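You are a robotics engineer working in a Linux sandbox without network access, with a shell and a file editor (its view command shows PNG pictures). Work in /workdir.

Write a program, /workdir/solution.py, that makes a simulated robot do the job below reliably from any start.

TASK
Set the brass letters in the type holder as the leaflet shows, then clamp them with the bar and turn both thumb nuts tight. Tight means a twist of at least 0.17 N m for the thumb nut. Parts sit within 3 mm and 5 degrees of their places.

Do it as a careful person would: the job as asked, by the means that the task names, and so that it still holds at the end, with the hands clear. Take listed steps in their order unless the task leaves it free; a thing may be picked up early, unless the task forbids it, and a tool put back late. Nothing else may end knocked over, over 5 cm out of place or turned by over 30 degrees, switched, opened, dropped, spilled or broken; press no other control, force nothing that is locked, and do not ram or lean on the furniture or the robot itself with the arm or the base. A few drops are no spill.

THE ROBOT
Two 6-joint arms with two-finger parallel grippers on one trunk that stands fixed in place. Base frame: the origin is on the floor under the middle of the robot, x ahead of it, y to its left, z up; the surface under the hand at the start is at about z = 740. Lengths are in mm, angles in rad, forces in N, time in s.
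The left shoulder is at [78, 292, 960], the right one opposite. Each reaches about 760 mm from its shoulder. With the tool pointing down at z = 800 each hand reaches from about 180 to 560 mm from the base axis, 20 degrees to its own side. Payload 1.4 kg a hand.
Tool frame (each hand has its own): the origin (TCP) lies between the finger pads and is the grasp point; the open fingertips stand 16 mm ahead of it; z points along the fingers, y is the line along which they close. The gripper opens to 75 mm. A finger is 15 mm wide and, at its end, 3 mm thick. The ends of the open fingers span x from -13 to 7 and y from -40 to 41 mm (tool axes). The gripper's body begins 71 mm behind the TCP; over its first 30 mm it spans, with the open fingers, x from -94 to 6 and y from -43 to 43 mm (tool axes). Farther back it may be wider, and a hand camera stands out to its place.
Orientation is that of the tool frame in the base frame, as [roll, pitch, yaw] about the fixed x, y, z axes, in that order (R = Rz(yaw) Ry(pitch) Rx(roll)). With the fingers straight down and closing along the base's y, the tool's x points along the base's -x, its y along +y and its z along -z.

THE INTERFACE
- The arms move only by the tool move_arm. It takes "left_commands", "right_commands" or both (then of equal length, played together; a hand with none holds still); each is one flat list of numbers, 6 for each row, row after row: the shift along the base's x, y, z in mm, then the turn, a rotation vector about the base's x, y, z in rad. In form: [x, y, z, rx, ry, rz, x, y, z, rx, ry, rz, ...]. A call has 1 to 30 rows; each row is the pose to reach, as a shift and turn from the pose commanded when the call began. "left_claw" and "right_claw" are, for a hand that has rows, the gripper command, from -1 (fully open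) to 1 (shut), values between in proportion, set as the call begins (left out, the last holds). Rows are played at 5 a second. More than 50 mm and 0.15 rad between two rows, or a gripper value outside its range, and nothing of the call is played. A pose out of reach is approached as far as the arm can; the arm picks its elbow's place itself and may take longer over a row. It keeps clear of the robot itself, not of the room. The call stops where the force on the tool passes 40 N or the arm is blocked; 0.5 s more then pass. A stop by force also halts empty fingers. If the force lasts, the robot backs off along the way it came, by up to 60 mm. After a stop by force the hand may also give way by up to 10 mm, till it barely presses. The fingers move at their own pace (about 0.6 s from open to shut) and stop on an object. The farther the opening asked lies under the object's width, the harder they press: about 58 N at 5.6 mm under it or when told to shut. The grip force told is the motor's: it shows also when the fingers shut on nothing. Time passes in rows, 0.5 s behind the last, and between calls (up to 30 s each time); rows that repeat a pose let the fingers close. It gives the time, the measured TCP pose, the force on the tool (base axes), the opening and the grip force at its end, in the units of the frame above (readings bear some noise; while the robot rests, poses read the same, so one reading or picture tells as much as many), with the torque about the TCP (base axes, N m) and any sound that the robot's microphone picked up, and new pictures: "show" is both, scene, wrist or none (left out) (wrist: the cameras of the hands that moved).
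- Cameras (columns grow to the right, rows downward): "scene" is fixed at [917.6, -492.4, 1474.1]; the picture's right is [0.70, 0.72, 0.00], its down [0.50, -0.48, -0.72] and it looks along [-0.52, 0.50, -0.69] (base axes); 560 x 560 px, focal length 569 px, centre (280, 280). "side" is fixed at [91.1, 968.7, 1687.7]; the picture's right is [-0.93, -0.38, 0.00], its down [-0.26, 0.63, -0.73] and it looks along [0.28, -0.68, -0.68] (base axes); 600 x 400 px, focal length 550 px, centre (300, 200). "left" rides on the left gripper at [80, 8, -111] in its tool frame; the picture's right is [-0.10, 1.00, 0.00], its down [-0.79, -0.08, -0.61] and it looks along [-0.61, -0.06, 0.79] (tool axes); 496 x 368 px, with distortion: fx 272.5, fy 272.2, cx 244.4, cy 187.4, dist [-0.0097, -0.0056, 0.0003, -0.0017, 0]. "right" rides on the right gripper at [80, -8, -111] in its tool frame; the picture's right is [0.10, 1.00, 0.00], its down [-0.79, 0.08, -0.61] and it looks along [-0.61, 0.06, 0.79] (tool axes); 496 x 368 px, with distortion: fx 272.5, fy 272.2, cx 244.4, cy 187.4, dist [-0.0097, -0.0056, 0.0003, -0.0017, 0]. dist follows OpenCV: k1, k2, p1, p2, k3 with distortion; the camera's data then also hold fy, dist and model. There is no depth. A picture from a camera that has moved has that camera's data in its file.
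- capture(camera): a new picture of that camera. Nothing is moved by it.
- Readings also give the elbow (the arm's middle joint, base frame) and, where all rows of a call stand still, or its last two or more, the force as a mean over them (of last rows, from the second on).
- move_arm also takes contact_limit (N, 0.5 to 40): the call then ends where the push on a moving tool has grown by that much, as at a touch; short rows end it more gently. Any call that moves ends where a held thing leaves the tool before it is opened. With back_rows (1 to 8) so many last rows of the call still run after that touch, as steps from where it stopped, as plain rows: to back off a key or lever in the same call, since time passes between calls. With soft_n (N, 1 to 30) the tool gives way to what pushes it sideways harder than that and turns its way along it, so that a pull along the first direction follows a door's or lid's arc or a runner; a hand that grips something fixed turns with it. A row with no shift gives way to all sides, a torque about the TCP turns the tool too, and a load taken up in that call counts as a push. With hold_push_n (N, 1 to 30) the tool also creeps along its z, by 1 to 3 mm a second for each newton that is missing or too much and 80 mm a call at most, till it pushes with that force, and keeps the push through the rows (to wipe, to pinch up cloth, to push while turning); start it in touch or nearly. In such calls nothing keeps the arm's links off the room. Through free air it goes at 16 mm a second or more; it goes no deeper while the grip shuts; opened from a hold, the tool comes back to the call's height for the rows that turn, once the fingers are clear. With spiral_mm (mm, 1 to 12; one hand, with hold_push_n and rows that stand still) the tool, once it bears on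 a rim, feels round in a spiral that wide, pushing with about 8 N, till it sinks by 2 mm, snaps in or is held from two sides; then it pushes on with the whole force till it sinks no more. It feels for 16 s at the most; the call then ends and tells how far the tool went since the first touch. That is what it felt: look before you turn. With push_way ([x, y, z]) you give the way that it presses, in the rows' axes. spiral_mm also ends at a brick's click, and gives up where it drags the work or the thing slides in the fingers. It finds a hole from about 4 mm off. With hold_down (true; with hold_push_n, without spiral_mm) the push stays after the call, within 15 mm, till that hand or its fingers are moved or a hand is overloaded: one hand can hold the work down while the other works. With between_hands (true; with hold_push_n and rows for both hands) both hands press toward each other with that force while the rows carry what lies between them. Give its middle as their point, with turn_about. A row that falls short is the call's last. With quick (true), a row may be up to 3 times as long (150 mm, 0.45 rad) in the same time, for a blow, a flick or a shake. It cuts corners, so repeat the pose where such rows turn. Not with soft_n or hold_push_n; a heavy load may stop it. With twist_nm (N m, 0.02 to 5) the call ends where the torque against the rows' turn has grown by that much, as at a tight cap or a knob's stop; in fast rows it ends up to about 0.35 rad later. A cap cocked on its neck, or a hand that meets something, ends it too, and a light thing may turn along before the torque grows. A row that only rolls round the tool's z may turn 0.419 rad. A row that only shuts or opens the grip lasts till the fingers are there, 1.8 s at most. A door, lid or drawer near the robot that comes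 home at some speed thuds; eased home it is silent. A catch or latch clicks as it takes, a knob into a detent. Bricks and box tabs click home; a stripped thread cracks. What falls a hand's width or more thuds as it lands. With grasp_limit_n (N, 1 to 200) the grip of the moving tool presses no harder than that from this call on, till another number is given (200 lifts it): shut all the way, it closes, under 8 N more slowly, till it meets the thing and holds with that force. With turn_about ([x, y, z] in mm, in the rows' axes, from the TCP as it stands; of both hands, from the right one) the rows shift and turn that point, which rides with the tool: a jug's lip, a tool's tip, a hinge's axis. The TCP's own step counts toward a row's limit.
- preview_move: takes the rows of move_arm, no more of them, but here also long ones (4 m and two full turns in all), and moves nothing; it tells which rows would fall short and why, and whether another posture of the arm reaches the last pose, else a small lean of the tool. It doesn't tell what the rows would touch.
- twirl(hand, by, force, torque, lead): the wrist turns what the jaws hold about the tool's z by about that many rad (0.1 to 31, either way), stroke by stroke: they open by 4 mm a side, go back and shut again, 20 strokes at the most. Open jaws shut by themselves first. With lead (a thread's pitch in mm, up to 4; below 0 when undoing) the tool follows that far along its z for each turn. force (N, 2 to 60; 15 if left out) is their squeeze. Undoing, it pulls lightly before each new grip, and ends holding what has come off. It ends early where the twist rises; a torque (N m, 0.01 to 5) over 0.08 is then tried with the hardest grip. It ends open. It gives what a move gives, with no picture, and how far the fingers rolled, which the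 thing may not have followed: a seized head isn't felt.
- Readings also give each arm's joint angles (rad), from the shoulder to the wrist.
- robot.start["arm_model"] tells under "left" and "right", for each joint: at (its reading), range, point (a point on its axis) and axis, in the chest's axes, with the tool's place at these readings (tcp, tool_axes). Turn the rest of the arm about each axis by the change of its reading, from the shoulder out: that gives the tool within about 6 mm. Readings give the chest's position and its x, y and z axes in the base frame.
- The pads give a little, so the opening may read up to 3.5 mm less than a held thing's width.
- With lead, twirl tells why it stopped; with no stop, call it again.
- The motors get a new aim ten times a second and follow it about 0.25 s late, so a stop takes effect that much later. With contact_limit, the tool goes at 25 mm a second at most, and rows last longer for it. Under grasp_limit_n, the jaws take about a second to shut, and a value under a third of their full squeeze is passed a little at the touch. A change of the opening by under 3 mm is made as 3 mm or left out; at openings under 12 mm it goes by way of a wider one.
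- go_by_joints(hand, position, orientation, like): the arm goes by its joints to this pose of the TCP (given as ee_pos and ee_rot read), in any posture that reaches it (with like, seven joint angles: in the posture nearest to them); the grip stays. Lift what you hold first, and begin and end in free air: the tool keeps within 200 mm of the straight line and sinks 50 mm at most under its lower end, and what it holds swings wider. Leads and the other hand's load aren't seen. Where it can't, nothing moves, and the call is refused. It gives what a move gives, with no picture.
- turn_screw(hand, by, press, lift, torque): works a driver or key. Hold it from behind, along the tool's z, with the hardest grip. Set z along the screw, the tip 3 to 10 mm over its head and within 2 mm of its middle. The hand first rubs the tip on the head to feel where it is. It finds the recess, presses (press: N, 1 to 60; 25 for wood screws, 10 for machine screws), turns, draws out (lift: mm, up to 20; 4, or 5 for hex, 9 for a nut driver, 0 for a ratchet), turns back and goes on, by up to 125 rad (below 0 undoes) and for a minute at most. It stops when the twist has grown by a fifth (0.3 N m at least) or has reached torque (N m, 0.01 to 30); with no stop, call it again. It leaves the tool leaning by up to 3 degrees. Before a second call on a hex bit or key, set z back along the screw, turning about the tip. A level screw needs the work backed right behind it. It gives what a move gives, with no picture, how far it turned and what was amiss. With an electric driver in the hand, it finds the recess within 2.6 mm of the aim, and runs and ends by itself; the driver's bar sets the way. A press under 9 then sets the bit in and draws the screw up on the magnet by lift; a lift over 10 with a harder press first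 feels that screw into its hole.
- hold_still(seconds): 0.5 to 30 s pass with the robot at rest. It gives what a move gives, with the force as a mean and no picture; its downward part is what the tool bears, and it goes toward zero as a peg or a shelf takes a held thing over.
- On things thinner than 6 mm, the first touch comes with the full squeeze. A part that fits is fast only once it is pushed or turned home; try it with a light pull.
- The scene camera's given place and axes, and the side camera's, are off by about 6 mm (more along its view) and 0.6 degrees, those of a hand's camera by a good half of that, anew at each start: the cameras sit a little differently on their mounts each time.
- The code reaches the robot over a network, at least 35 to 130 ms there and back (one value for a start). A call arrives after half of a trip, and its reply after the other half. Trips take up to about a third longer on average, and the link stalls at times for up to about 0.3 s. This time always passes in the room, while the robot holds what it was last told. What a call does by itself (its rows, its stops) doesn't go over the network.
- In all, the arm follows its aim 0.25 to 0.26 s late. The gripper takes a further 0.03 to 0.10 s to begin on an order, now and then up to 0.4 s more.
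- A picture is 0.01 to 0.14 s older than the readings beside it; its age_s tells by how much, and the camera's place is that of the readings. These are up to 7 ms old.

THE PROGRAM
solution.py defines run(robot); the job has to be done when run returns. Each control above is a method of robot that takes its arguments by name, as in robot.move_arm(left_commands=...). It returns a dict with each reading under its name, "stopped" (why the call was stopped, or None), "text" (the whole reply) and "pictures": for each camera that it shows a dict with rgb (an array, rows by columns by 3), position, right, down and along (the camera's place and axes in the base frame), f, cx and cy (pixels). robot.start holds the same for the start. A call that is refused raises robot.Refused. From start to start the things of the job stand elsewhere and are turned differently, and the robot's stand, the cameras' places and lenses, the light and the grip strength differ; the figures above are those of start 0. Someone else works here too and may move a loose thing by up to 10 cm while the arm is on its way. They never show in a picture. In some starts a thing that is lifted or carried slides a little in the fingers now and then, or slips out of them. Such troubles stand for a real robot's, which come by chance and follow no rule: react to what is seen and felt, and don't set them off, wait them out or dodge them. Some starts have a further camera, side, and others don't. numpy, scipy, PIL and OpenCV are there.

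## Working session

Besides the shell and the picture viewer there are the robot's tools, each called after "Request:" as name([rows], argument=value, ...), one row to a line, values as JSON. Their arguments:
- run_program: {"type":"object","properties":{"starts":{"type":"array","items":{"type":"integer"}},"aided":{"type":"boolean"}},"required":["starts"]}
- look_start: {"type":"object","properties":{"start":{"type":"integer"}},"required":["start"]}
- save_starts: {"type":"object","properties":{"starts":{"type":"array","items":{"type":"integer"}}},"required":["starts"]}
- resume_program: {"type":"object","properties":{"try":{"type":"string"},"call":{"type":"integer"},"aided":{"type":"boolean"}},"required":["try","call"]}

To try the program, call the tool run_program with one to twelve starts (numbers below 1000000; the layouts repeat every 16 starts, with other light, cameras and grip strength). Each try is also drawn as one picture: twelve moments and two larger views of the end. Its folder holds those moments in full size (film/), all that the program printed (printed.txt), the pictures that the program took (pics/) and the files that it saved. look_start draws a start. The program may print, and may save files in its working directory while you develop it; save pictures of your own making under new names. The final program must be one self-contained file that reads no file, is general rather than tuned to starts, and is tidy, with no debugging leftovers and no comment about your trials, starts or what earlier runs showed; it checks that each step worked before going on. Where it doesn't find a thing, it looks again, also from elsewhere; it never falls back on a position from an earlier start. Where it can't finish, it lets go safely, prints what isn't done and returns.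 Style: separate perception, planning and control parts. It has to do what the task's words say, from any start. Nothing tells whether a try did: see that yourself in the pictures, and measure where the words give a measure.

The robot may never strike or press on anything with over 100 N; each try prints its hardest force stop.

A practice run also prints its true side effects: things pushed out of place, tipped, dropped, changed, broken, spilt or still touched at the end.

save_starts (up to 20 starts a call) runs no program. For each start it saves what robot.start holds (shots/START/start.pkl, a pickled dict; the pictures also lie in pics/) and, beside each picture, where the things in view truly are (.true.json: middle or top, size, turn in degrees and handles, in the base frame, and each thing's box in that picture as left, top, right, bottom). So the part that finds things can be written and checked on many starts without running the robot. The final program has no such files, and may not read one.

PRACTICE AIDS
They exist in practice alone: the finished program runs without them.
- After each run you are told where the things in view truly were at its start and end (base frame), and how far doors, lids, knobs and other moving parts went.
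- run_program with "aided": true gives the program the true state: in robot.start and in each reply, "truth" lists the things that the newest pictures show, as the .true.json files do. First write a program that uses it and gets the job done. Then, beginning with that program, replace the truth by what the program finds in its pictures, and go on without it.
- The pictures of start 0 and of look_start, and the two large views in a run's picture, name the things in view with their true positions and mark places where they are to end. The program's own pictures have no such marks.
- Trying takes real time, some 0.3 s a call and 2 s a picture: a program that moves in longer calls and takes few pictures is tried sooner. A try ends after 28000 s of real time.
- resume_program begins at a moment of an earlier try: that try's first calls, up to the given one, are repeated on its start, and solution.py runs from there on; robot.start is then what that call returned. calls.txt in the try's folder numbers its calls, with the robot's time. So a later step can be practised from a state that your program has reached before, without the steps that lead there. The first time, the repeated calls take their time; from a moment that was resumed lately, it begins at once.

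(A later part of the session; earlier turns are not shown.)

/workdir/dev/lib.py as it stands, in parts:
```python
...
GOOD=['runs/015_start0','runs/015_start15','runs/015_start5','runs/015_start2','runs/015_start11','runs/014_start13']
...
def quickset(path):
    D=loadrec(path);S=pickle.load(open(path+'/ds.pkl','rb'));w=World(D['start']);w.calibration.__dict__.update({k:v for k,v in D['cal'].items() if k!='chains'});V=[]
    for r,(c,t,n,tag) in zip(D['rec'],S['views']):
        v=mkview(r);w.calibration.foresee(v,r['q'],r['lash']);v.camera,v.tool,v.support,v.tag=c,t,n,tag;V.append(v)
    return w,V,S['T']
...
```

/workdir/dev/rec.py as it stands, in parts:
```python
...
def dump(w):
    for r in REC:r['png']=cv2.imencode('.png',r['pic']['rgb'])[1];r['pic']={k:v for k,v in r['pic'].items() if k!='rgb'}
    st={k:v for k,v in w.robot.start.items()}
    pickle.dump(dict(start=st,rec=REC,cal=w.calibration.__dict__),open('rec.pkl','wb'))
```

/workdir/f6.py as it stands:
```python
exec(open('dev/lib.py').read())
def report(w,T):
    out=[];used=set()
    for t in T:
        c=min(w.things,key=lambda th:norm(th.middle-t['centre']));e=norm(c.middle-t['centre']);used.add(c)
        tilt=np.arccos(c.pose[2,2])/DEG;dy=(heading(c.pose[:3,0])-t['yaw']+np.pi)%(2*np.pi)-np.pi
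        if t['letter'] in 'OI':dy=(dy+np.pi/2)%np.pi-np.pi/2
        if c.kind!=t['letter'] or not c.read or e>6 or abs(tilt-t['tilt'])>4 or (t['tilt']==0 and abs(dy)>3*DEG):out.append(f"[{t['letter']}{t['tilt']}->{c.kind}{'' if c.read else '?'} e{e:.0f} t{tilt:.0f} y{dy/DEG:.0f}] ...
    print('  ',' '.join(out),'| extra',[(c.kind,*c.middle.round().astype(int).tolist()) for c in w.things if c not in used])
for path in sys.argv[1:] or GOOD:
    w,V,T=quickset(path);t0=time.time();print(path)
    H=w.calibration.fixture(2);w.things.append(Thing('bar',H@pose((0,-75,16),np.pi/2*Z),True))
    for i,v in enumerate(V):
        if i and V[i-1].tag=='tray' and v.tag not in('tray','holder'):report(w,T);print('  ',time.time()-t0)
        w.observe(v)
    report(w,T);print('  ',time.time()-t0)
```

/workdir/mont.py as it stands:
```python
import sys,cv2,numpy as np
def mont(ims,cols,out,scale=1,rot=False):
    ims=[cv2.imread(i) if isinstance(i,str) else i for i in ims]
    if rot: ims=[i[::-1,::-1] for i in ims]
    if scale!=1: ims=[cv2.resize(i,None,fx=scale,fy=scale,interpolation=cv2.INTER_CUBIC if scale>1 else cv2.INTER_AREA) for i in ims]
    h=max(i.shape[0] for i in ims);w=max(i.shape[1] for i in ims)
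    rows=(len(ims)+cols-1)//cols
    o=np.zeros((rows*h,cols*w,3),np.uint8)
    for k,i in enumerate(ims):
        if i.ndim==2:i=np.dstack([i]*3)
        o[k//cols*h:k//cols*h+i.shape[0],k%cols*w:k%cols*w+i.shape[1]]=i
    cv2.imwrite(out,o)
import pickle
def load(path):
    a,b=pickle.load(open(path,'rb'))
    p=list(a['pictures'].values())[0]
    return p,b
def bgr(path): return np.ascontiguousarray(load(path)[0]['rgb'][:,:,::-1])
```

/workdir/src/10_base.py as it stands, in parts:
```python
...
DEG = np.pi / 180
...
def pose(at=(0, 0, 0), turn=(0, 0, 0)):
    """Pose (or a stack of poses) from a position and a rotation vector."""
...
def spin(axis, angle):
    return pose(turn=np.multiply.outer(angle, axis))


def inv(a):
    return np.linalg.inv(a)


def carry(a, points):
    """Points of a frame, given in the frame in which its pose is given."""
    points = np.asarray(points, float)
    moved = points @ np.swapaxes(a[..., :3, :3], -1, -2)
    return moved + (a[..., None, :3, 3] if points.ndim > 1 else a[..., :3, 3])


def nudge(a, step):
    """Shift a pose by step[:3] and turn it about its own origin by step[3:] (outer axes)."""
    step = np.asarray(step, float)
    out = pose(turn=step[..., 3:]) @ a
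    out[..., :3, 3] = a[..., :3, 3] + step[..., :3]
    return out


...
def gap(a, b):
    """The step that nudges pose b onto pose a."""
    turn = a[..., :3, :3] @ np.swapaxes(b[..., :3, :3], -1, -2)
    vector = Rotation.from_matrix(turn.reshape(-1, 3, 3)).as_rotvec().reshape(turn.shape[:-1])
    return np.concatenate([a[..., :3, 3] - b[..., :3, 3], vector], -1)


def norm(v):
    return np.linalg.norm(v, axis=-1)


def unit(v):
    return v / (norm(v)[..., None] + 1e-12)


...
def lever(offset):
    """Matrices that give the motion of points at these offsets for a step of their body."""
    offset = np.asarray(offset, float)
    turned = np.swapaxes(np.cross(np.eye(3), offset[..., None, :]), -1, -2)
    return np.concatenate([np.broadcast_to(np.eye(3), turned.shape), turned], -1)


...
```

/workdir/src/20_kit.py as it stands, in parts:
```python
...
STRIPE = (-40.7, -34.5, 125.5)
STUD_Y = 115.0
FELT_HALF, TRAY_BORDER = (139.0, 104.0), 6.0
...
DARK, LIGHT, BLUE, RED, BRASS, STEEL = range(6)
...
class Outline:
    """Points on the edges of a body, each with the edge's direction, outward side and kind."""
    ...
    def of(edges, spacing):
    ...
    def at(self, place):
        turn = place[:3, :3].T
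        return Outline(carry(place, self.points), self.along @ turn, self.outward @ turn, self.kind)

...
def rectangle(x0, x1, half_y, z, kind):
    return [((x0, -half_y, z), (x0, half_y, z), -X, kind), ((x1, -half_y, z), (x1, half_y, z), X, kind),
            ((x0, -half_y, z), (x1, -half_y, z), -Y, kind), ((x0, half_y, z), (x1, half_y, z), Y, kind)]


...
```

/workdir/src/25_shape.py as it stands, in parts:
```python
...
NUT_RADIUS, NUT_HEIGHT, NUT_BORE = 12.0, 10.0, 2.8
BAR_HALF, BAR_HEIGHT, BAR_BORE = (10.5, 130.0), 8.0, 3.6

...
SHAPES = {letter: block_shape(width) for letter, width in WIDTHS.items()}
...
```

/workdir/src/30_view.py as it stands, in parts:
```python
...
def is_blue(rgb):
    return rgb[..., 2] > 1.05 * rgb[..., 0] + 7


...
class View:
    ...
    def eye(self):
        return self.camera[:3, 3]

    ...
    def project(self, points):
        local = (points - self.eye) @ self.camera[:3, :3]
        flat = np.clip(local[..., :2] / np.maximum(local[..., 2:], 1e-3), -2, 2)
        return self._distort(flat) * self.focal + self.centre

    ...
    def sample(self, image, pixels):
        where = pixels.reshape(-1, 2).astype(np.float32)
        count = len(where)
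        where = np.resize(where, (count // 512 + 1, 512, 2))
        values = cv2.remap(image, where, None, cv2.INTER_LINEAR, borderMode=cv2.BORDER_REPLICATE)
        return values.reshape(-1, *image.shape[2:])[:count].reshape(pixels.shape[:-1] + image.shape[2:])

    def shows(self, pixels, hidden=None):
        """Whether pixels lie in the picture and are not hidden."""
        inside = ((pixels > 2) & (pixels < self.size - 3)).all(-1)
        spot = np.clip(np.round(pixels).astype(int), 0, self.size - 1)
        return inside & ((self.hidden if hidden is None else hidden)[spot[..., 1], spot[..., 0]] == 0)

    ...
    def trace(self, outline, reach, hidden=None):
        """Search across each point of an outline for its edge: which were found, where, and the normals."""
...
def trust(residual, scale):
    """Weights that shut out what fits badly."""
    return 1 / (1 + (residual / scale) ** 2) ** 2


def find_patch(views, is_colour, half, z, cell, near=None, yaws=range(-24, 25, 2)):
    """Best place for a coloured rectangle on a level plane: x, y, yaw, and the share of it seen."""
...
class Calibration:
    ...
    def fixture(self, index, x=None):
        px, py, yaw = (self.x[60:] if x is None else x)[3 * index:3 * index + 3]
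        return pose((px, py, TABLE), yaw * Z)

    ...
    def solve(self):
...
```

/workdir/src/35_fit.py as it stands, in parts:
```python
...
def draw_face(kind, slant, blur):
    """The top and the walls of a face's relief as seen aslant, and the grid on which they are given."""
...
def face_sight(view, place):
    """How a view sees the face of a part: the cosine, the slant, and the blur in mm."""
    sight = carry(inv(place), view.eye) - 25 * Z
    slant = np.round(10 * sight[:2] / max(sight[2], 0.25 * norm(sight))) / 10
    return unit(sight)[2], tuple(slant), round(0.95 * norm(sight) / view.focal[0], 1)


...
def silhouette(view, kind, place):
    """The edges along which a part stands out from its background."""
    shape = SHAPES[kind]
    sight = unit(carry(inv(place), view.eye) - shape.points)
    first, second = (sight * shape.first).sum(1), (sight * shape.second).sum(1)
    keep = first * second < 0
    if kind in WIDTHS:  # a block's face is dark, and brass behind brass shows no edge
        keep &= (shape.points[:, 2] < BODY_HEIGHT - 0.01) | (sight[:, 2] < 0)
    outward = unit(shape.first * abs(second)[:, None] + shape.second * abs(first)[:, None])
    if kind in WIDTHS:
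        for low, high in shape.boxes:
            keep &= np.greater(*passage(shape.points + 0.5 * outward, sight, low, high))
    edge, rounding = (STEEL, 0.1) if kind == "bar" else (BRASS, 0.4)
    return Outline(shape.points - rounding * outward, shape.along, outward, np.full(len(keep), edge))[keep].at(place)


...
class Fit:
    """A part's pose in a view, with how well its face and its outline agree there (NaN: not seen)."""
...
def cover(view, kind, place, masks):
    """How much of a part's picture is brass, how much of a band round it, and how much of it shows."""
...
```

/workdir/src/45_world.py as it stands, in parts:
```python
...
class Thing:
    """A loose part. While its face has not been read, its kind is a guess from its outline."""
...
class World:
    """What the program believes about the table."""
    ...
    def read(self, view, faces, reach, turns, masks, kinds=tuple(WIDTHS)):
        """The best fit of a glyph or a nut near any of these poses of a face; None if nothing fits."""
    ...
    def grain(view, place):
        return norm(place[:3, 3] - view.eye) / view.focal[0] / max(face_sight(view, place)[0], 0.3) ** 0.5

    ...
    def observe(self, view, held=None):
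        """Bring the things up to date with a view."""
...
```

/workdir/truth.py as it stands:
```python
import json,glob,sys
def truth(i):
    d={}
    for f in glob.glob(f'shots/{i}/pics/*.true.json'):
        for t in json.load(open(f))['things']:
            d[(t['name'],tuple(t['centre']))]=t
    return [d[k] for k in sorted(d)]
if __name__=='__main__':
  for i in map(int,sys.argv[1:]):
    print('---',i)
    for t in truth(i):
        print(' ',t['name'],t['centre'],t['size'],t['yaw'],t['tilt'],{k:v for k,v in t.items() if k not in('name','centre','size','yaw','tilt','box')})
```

View /workdir/pics/m.png

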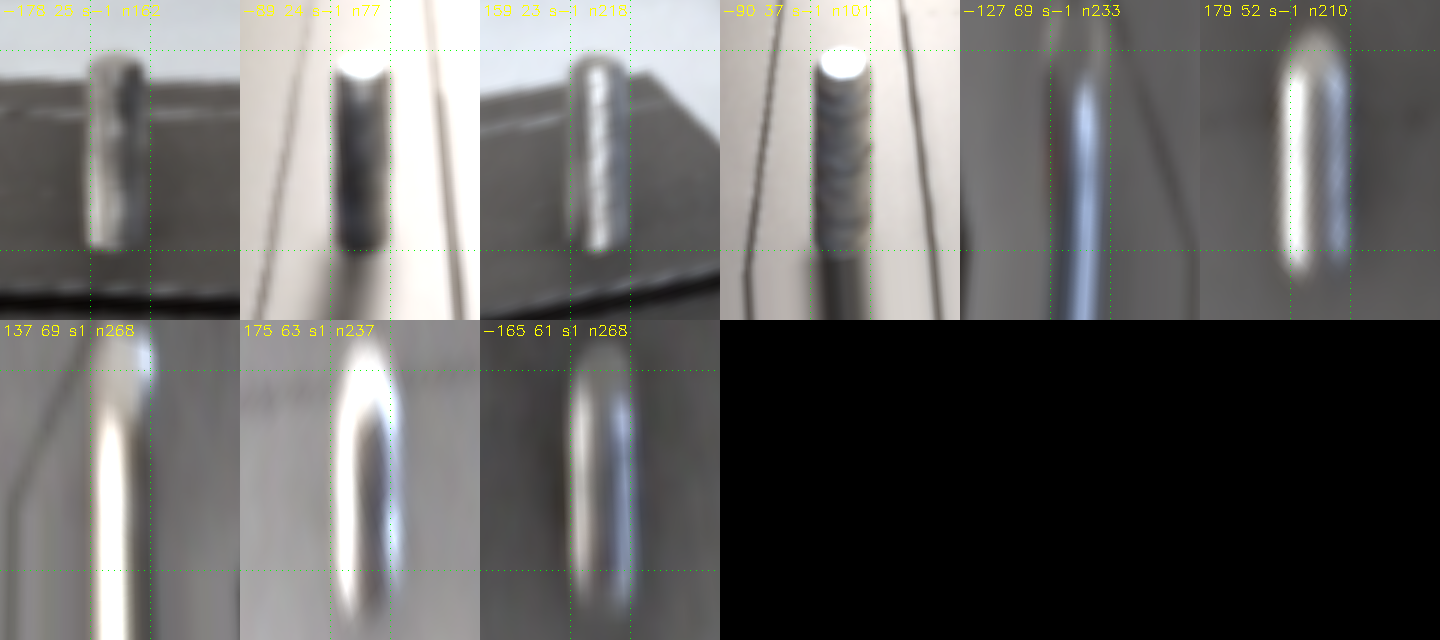

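```bash
cd /workdir && python - <<'E'
import re
def sub(p,a,b):
    s=open(p).read();assert a in s,(p,a);open(p,'w').write(s.replace(a,b))
sub('src/20_kit.py','STUD_Y = 115.0','STUD_Y = 112.5')
sub('src/25_shape.py','(10.5, 130.0), 8.0, 3.6','(10.5, 130.0), 8.0, 3.8')
sub('src/25_shape.py','''

LEAN =''','''

def bar_outline():
    """The edges of the bar's top and of its holes."""
    edges = rectangle(-BAR_HALF[0], *BAR_HALF, BAR_HEIGHT, STEEL)
    ring = carry(spin(Z, np.arange(11) * np.pi / 5), BAR_BORE * X)
    for centre in ((0, -STUD_Y, BAR_HEIGHT), (0, STUD_Y, BAR_HEIGHT)):
        edges += [(a + centre, b + centre, -unit(a + b), LIGHT) for a, b in zip(ring, ring[1:])]
    return Outline.of(edges, 3.0)


BAR_OUTLINE = bar_outline()
LEAN =''')
sub('src/35_fit.py','''    shape = SHAPES[kind]
    sight = unit(carry(inv(place), view.eye) - shape.points)''','''    if kind == "bar":
        return BAR_OUTLINE.at(place)
    shape = SHAPES[kind]
    sight = unit(carry(inv(place), view.eye) - shape.points)''')
sub('src/35_fit.py','''    edge, rounding = (STEEL, 0.1) if kind == "bar" else (BRASS, 0.4)
    return Outline(shape.points - rounding * outward, shape.along, outward, np.full(len(keep), edge))[keep].at(place)''','''    return Outline(shape.points - 0.4 * outward, shape.along, outward, np.full(len(keep), BRASS))[keep].at(place)''')
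open('src/35_fit.py','a').write('''def fit_bar(views, place, spread, masks, reaches=(8, 5, 3, 2)):
    """Refine the bar's pose in several views at once."""
    z, start = np.zeros(spread.shape[1]), place
    for reach in reaches:
        outline, parts, expected = BAR_OUTLINE.at(place), [], 0
        for view, mask in zip(views, masks):
            expected += view.shows(view.project(outline.points), mask).sum()
            good, found, normal = view.trace(outline, reach, mask)
            misfit, slope = view.misfit(outline.points[good], found[good], normal[good])
            parts.append((misfit, np.einsum("ni,nij->nj", slope, lever(outline.points[good] - place[:3, 3]))))
        misfit, rows = map(np.concatenate, zip(*parts))
        rows, weight = rows @ spread, trust(misfit, max(1.0, reach / 1.5))
        z = z - np.linalg.solve(rows.T @ (rows * weight[:, None]) + np.eye(len(z)), rows.T @ (weight * misfit) + z)
        place = nudge(start, spread @ z)
    return Fit("bar", place, np.nan, trust(misfit, 2.0).sum() / expected if expected > 20 else np.nan)


''')
sub('src/35_fit.py','''    if kind == "bar":
        return BAR_OUTLINE.at(place)
''','')
E
cat > b3.py <<'E'
exec(open('dev/lib.py').read())
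for path in GOOD:
    w,V,T=quickset(path);t0=time.time()
    B=w.calibration.fixture(2)@pose((0,-75,16),np.pi/2*Z)
    U=[v for v in V if v.tag=='tray' and v.side=='right']
    steel=lambda rgb:np.minimum(rgb.min(-1),170)/170*~is_blue(rgb)
    near=lambda p:(carry(inv(w.holder),p)[...,0]<150)&(carry(inv(w.holder),p)[...,0]>-235)
    pl,share=find_patch(U,steel,np.array(BAR_HALF),764,3.0,near,range(0,180,3))
    P=pose((*pl[:2],756),pl[2]*Z)
    f=fit_bar(U,P,np.diag([10,10,6,.03,.03,.1]),[v.hidden for v in U])
    print(path,len(U),pl,round(share,2),gap(f.pose,B)*[1,1,1,57,57,57],f.outline,time.time()-t0)
E
OMP_NUM_THREADS=1 python b3.py
```

```text
runs/015_start0 8 [ 453.   -368.      1.57] 0.88 [ 0.35 -0.23 -0.51 -3.42 -0.   -0.02] 0.9155506423070722 0.7671220302581787
runs/015_start15 8 [ 405.   -464.      1.57] 0.72 [ 0.26 -0.58 -0.62 -3.73 -0.06 -0.01] 0.9352323711053786 0.8582146167755127
runs/015_start5 8 [ 444.   -476.      1.57] 0.85 [ 0.36 -0.47 -0.74 -2.99  0.08 -0.03] 0.9515252936695132 0.8369083404541016
runs/015_start2 8 [ 492.   -383.      1.52] 0.73 [  0.35  -2.46   2.33 -12.32   1.79  -0.12] 0.5741107128236083 0.9086387157440186
runs/015_start11 8 [570. -17.   0.] 0.69 [184.42 463.97 -12.07   6.65  -4.73 -88.45] 0.6130620580920481 0.8910140991210938
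runs/014_start13 8 [ 342.   -425.      1.57] 0.54 [ 0.92 -1.13 -1.66 -3.96  0.22  0.02] 0.7218603163236066 0.9227068424224854
```

```bash
cd /workdir && cat > dev/ed.py <<'E'
def sub(p,a,b,n=1):
    p='/workdir/'+p;s=open(p).read();assert s.count(a)>=1,(p,a);assert n==0 or s.count(a)==n,(p,a,s.count(a));open(p,'w').write(s.replace(a,b))
def between(p,a,b,new):
    p='/workdir/'+p;s=open(p).read();i=s.index(a);j=s.index(b,i+1) if b else len(s);open(p,'w').write(s[:i]+new+s[j:])
E
cat > f8.py <<'E'
exec(open('dev/lib.py').read())
# statistics of reads: true vs false
LOG=[]
_read=World.read
def read(self,view,faces,reach,turns,masks,kinds=tuple(WIDTHS)):
    f=_read(self,view,faces,reach,turns,masks,kinds)
    if f is not None:
        m=carry(f.pose,SHAPES[f.kind].middle);t=min(T,key=lambda t:norm(t['centre']-m));e=norm(t['centre']-m)
        ok=(t['letter']==f.kind and e<12) if f.kind!='nut' else e>15
        cos,sl,bl=face_sight(view,f.pose);top,walls,loc=draw_face(f.kind,sl,bl);val=view.sample(view.shine,view.project(carry(f.pose,loc)))
        g=np.linalg.lstsq(np.c_[top.ravel(),top.ravel()**0],val,rcond=None)[0]
        LOG.append((ok,f.kind,t['letter'],round(e),round(f.face,2),round(f.outline,2),*np.round(cover(view,f.kind,f.pose,masks),2),round(self.grain(view,f.pose),2),round(cos,2),round((g[0]+g[1])/max(g[1],1),1),round(np.arccos(f.pose[2,2])/DEG),round(carry(f.pose,SHAPES[f.kind].corners)[:,2].min())))
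    return f
World.read=read
for path in [GOOD[int(k)] for k in sys.argv[2:]]:
    w,V,T=quickset(path)
    H=w.calibration.fixture(2);w.things.append(Thing('bar',H@pose((0,-75,16),np.pi/2*Z),True))
    for v in V:w.observe(v)
pickle.dump(LOG,open(sys.argv[1],'wb'))
E
export OMP_NUM_THREADS=1; python f8.py l1.pkl 0 1 2 & python f8.py l2.pkl 3 4 5; wait
python - <<'E'
import pickle,numpy as np
np.set_printoptions(precision=2,suppress=True,linewidth=190)
L=pickle.load(open('/workdir/l1.pkl','rb'))+pickle.load(open('/workdir/l2.pkl','rb'))
print('ok kind true e face outline inside band showing grain cos contrast tilt low')
for l in L:
    if not l[0]:print(*l)
for nut in (0,1):
  A=np.array([l[4:] for l in L if l[0] and (l[1]=='nut')==nut],float);print(len(A));print(np.nanpercentile(A,[0,2,5,20,50,80,95,100],axis=0))
E
```

```text
/workdir/f8.py:12: RuntimeWarning: invalid value encountered in arccos
  LOG.append((ok,f.kind,t['letter'],round(e),round(f.face,2),round(f.outline,2),*np.round(cover(view,f.kind,f.pose,masks),2),round(self.grain(view,f.pose),2),round(cos,2),round((g[0]+g[1])/max(g[1],1),1),round(np.arccos(f.pose[2,2])/DEG),round(carry(f.pose,SHAPES[f.kind].corners)[:,2].min())))
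Traceback (most recent call last):
  File "/workdir/f8.py", line 18, in <module>
    for v in V:w.observe(v)
               ~~~~~~~~~^^^
  File "/workdir/src/45_world.py", line 242, in observe
    if not self.follow(view, thing):
           ~~~~~~~~~~~^^^^^^^^^^^^^
  File "/workdir/src/45_world.py", line 191, in follow
    fit = self.read(view, [thing.pose], 6, [0], masks, kinds)
  File "/workdir/f8.py", line 12, in read
    LOG.append((ok,f.kind,t['letter'],round(e),round(f.face,2),round(f.outline,2),*np.round(cover(view,f.kind,f.pose,masks),2),round(self.grain(view,f.pose),2),round(cos,2),round((g[0]+g[1])/max(g[1],1),1),round(np.arccos(f.pose[2,2])/DEG),round(carry(f.pose,SHAPES[f.kind].corners)[:,2].min())))
                                                                                                                                                                                                              ~~~~~^^^^^^^^^^^^^^^^^^^^^^^^^^^^
ValueError: cannot convert float NaN to integer
/workdir/f8.py:12: RuntimeWarning: invalid value encountered in arccos
  LOG.append((ok,f.kind,t['letter'],round(e),round(f.face,2),round(f.outline,2),*np.round(cover(view,f.kind,f.pose,masks),2),round(self.grain(view,f.pose),2),round(cos,2),round((g[0]+g[1])/max(g[1],1),1),round(np.arccos(f.pose[2,2])/DEG),round(carry(f.pose,SHAPES[f.kind].corners)[:,2].min())))
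Traceback (most recent call last):
  File "/workdir/f8.py", line 18, in <module>
    for v in V:w.observe(v)
               ~~~~~~~~~^^^
  File "/workdir/src/45_world.py", line 242, in observe
    if not self.follow(view, thing):
           ~~~~~~~~~~~^^^^^^^^^^^^^
  File "/workdir/src/45_world.py", line 191, in follow
    fit = self.read(view, [thing.pose], 6, [0], masks, kinds)
  File "/workdir/f8.py", line 12, in read
    LOG.append((ok,f.kind,t['letter'],round(e),round(f.face,2),round(f.outline,2),*np.round(cover(view,f.kind,f.pose,masks),2),round(self.grain(view,f.pose),2),round(cos,2),round((g[0]+g[1])/max(g[1],1),1),round(np.arccos(f.pose[2,2])/DEG),round(carry(f.pose,SHAPES[f.kind].corners)[:,2].min())))
                                                                                                                                                                                                              ~~~~~^^^^^^^^^^^^^^^^^^^^^^^^^^^^
ValueError: cannot convert float NaN to integer
Traceback (most recent call last):
  File "<stdin>", line 3, in <module>
FileNotFoundError: [Errno 2] No such file or directory: '/workdir/l1.pkl'
```

```bash
cd /workdir && sed -i 's/np.arccos(f.pose\[2,2\])/np.arccos(np.clip(f.pose[2,2],-1,1))/' f8.py && sed -i 's/np.arccos(c.pose\[2,2\])/np.arccos(np.clip(c.pose[2,2],-1,1))/' f6.py
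cat > f9.py <<'E'
import pickle,numpy as np
np.set_printoptions(precision=2,suppress=True,linewidth=190)
L=pickle.load(open('/workdir/l1.pkl','rb'))+pickle.load(open('/workdir/l2.pkl','rb'))
print('ok kind true e face outline inside band showing grain cos contrast tilt low')
for l in L:
    if not l[0]:print(*['%.2f'%x if isinstance(x,(float,np.floating)) else x for x in l[1:]])
for nut in (0,1):
  A=np.array([l[4:] for l in L if l[0] and (l[1]=='nut')==nut],float);print(len(A));print(np.nanpercentile(A,[0,2,5,20,50,80,95,100],axis=0))
E
export OMP_NUM_THREADS=1; python f8.py l1.pkl 0 1 2 & python f8.py l2.pkl 3 4 5; wait; python f9.py
```

```text
ok kind true e face outline inside band showing grain cos contrast tilt low
F E 60 0.97 0.41 0.51 0.00 0.95 1.16 0.83 4.10 0 748
P L 66 0.96 0.89 0.63 0.00 0.59 1.35 0.98 3.40 0 748
P L 66 0.99 0.30 0.42 0.00 1.00 1.16 0.92 4.10 0 748
F E 60 0.97 0.62 0.58 0.00 1.00 1.16 0.90 4.00 0 748
P L 66 0.98 0.47 0.67 0.00 0.99 0.90 0.69 3.50 0 748
P L 65 0.98 0.77 0.69 0.00 1.00 0.88 0.71 2.90 0 748
F E 60 0.97 0.55 0.72 0.01 1.00 1.06 0.61 2.70 0 748
F E 60 0.97 0.48 0.60 0.00 1.00 0.73 0.73 3.10 0 748
F E 60 0.98 0.40 0.51 0.00 1.00 0.75 0.79 4.00 0 748
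P L 66 0.97 0.62 0.67 0.00 0.98 0.80 0.68 2.80 0 748
F E 60 0.97 0.49 0.61 0.00 1.00 0.98 0.58 3.20 0 748
F E 59 0.94 0.59 0.64 0.00 1.00 0.75 0.80 2.40 0 748
F E 60 0.97 0.46 0.61 0.00 1.00 0.76 0.70 3.40 0 748
L E 9 0.90 0.38 0.78 0.07 0.91 1.16 0.54 1.60 0 740
F E 60 0.98 0.59 0.63 0.00 1.00 0.85 0.73 4.10 0 748
F A 52 0.96 0.76 0.72 0.08 0.91 1.13 0.73 4.40 0 748
F A 52 0.97 0.51 0.54 0.00 1.00 1.16 0.84 4.30 0 748
P E 63 0.98 0.68 0.68 0.00 1.00 1.34 0.98 4.40 0 748
P E 64 0.99 0.38 0.44 0.00 1.00 1.17 0.91 4.20 0 748
F A 51 0.97 0.55 0.50 0.00 1.00 1.15 0.91 4.00 0 748
P E 64 0.98 0.43 0.60 0.00 1.00 0.77 0.69 4.10 0 748
F A 53 0.97 0.79 0.66 0.00 1.00 0.80 0.68 3.80 0 748
P E 64 0.98 0.59 0.77 0.00 1.00 0.90 0.62 4.20 0 748
F A 50 0.96 0.59 0.71 0.00 1.00 1.02 0.57 2.90 0 748
F A 49 0.94 0.89 0.84 0.01 0.82 1.29 0.48 2.20 0 748
F A 50 0.95 0.54 0.67 0.07 1.00 0.81 0.67 3.00 0 748
F A 51 0.97 0.48 0.63 0.00 1.00 0.77 0.70 3.80 0 748
F A 51 0.97 0.50 0.66 0.00 1.00 1.20 0.50 2.80 0 748
I V 1 0.92 0.67 0.79 0.09 0.73 1.39 0.82 2.70 0 740
F E 53 0.99 0.86 0.73 0.00 0.89 1.14 0.67 3.00 0 748
F E 53 0.99 0.38 0.59 0.00 1.00 1.20 0.76 3.20 0 748
P L 44 0.98 nan 0.45 0.02 0.56 1.36 0.98 2.30 0 748
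I L 44 0.97 0.20 0.47 0.12 1.00 1.15 0.92 2.70 0 748
F E 53 0.98 0.49 0.59 0.00 1.00 1.14 0.89 2.80 0 748
I I 13 0.95 0.52 0.89 0.06 1.00 0.92 0.64 2.90 0 740
F E 53 0.98 0.76 0.72 0.00 1.00 1.19 0.51 2.90 0 748
F E 54 0.97 0.84 0.79 0.02 1.00 1.24 0.55 2.40 0 748
F E 53 0.99 0.57 0.69 0.00 0.85 0.73 0.73 3.10 0 748
F E 53 0.95 0.59 0.68 0.01 1.00 1.12 0.59 2.20 0 748
P L 44 0.98 0.54 0.67 0.00 1.00 0.77 0.78 2.80 0 748
F E 52 0.99 0.90 0.76 0.00 0.84 0.70 0.84 3.30 0 748
P L 44 0.97 0.59 0.79 0.00 1.00 0.93 0.67 2.70 0 748
F E 53 0.99 0.53 0.60 0.00 1.00 1.06 0.54 2.80 0 748
F E 53 0.97 0.76 0.76 0.00 1.00 0.80 0.68 3.00 0 748
F E 52 0.98 0.48 0.59 0.00 1.00 0.80 0.69 2.30 0 748
P L 43 0.99 0.79 0.75 0.00 1.00 0.96 0.59 2.90 0 748
F E 52 0.95 0.39 0.59 0.00 1.00 0.86 0.71 2.40 0 748
F E 54 0.98 0.47 0.68 0.00 0.91 0.86 0.64 3.40 0 748
F E 53 0.97 0.75 0.71 0.00 1.00 1.22 0.56 2.30 0 748
F L 64 0.98 0.70 0.70 0.00 0.92 1.15 0.73 3.40 0 748
F L 64 0.99 0.32 0.50 0.00 1.00 1.06 0.85 3.60 0 748
E E 14 0.97 0.77 0.87 0.01 0.96 1.70 0.62 2.60 0 740
P A 37 0.98 0.49 0.43 0.01 0.79 1.34 0.93 2.20 0 748
P A 35 0.98 0.42 0.41 0.00 0.95 1.16 0.91 2.20 0 748
F L 67 0.99 0.68 0.63 0.00 1.00 1.24 0.82 2.80 0 748
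P A 36 0.98 0.49 0.73 0.00 0.92 1.14 0.52 2.30 0 748
P A 34 0.99 0.42 0.58 0.00 1.00 0.70 0.90 3.50 0 748
F L 65 0.97 0.53 0.70 0.05 1.00 0.85 0.65 3.20 0 748
P A 25 0.91 0.21 0.46 0.25 1.00 1.39 0.46 1.50 11 740
P A 36 0.99 0.53 0.69 0.00 1.00 0.82 0.66 3.00 0 748
P A 36 0.99 0.63 0.70 0.00 1.00 1.15 0.53 2.20 0 748
F L 66 0.99 0.89 0.75 0.00 1.00 1.25 0.49 2.50 0 748
F L 63 0.99 0.53 0.72 0.07 0.95 0.72 0.74 3.40 0 748
F L 67 0.99 0.43 0.65 0.00 1.00 0.80 0.68 3.80 0 748
F L 65 0.99 0.47 0.58 0.00 1.00 0.71 0.90 2.80 0 748
P A 34 0.99 0.90 0.82 0.04 0.95 1.25 0.58 2.90 0 748
F L 67 0.99 0.88 0.75 0.00 1.00 1.18 0.57 2.70 0 748
P A 36 0.97 0.76 0.72 0.01 1.00 1.23 0.55 2.20 0 748
F E 56 0.97 0.71 0.58 0.00 1.00 1.41 0.79 2.70 0 748
F E 56 0.99 0.49 0.52 0.00 1.00 1.15 0.90 3.40 0 748
P L 38 0.98 0.71 0.73 0.00 1.00 1.42 0.49 2.30 0 748
P L 38 0.99 0.44 0.68 0.00 0.94 0.86 0.70 3.50 0 748
P L 37 0.98 0.55 0.67 0.00 1.00 0.72 0.82 3.20 0 748
P L 38 0.94 0.50 0.59 0.00 1.00 0.74 0.79 3.00 0 748
P L 38 0.98 0.44 0.73 0.00 0.88 0.66 0.79 3.60 0 748
P L 38 0.99 0.33 0.56 0.00 1.00 0.80 0.82 3.80 0 748
F E 55 0.99 0.78 0.72 0.05 1.00 0.84 0.65 3.50 0 748
P L 38 0.99 0.70 0.75 0.00 0.86 1.03 0.62 3.30 0 748
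F E 55 0.96 0.55 0.69 0.00 0.99 0.99 0.57 2.60 0 748
F E 57 0.99 0.32 0.65 0.00 0.78 0.75 0.72 3.80 0 748
P L 38 0.99 0.61 0.67 0.00 1.00 0.83 0.73 3.90 0 748
F E 56 0.98 0.48 0.62 0.00 1.00 1.20 0.55 2.60 0 748
F E 56 0.99 0.55 0.67 0.00 1.00 0.76 0.70 3.70 0 748
F E 56 0.98 0.25 0.61 0.00 1.00 0.68 0.96 3.40 0 748
P L 38 0.98 0.57 0.69 0.01 1.00 1.13 0.65 2.90 0 748
F E 55 0.98 0.48 0.57 0.00 1.00 0.79 0.68 3.40 0 748
F E 55 0.98 0.68 0.78 0.00 1.00 0.98 0.65 3.60 0 748
F E 8 0.91 0.77 0.80 0.06 1.00 2.23 0.35 1.40 13 740
F E 53 0.97 0.66 0.66 0.00 0.95 1.16 0.72 3.50 0 748
F E 53 0.98 0.24 0.50 0.00 1.00 1.17 0.83 3.70 0 748
P I 47 0.96 0.79 0.61 0.02 0.94 1.36 0.98 2.40 0 748
P I 47 0.99 0.26 0.44 0.00 1.00 1.16 0.91 3.70 0 748
P I 48 0.98 0.38 0.51 0.00 0.81 1.16 0.92 2.40 0 748
F L 53 0.98 0.64 0.61 0.00 1.00 1.15 0.90 3.70 0 748
F L 53 0.98 0.57 0.60 0.00 1.00 0.77 0.84 4.30 0 748
I E 8 0.93 0.18 0.46 0.23 1.00 0.70 0.94 3.20 5 740
439
[[  0.91   0.15   0.33   0.     0.55   0.63   0.4    1.4    0.   731.  ]
 [  0.94   0.25   0.43   0.     0.81   0.7    0.49   2.18   0.   740.  ]
 [  0.96   0.34   0.47   0.     0.89   0.72   0.52   2.3    0.   740.  ]
 [  0.97   0.47   0.59   0.     1.     0.79   0.61   2.7    0.   748.  ]
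 [  0.98   0.62   0.68   0.     1.     1.03   0.73   3.2    0.   748.  ]
 [  0.99   0.8    0.76   0.01   1.     1.18   0.89   3.8    0.   748.  ]
 [  0.99   0.9    0.81   0.05   1.     1.38   0.97   4.4    0.   748.  ]
 [  1.     0.97   0.88   0.33   1.     1.77   1.     5.8   25.   748.  ]]
56
[[  0.94   0.47   0.66   0.     0.79   0.7    0.47   2.4    0.   734.  ]
 [  0.94   0.55   0.71   0.     0.82   0.7    0.5    2.7    0.   740.7 ]
 [  0.96   0.58   0.72   0.     0.91   0.73   0.53   2.77   0.   747.75]
 [  0.97   0.65   0.77   0.     1.     0.93   0.61   5.2    0.   748.  ]
 [  0.98   0.73   0.84   0.     1.     1.11   0.76  15.05   0.   748.  ]
 [  0.99   0.82   0.88   0.03   1.     1.25   0.9  119.4    0.   748.  ]
 [  0.99   0.87   0.91   0.07   1.     1.42   0.97 277.07  12.75 757.25]
 [  1.     0.94   0.95   0.1    1.     1.64   0.99 335.1   29.   758.  ]]
```

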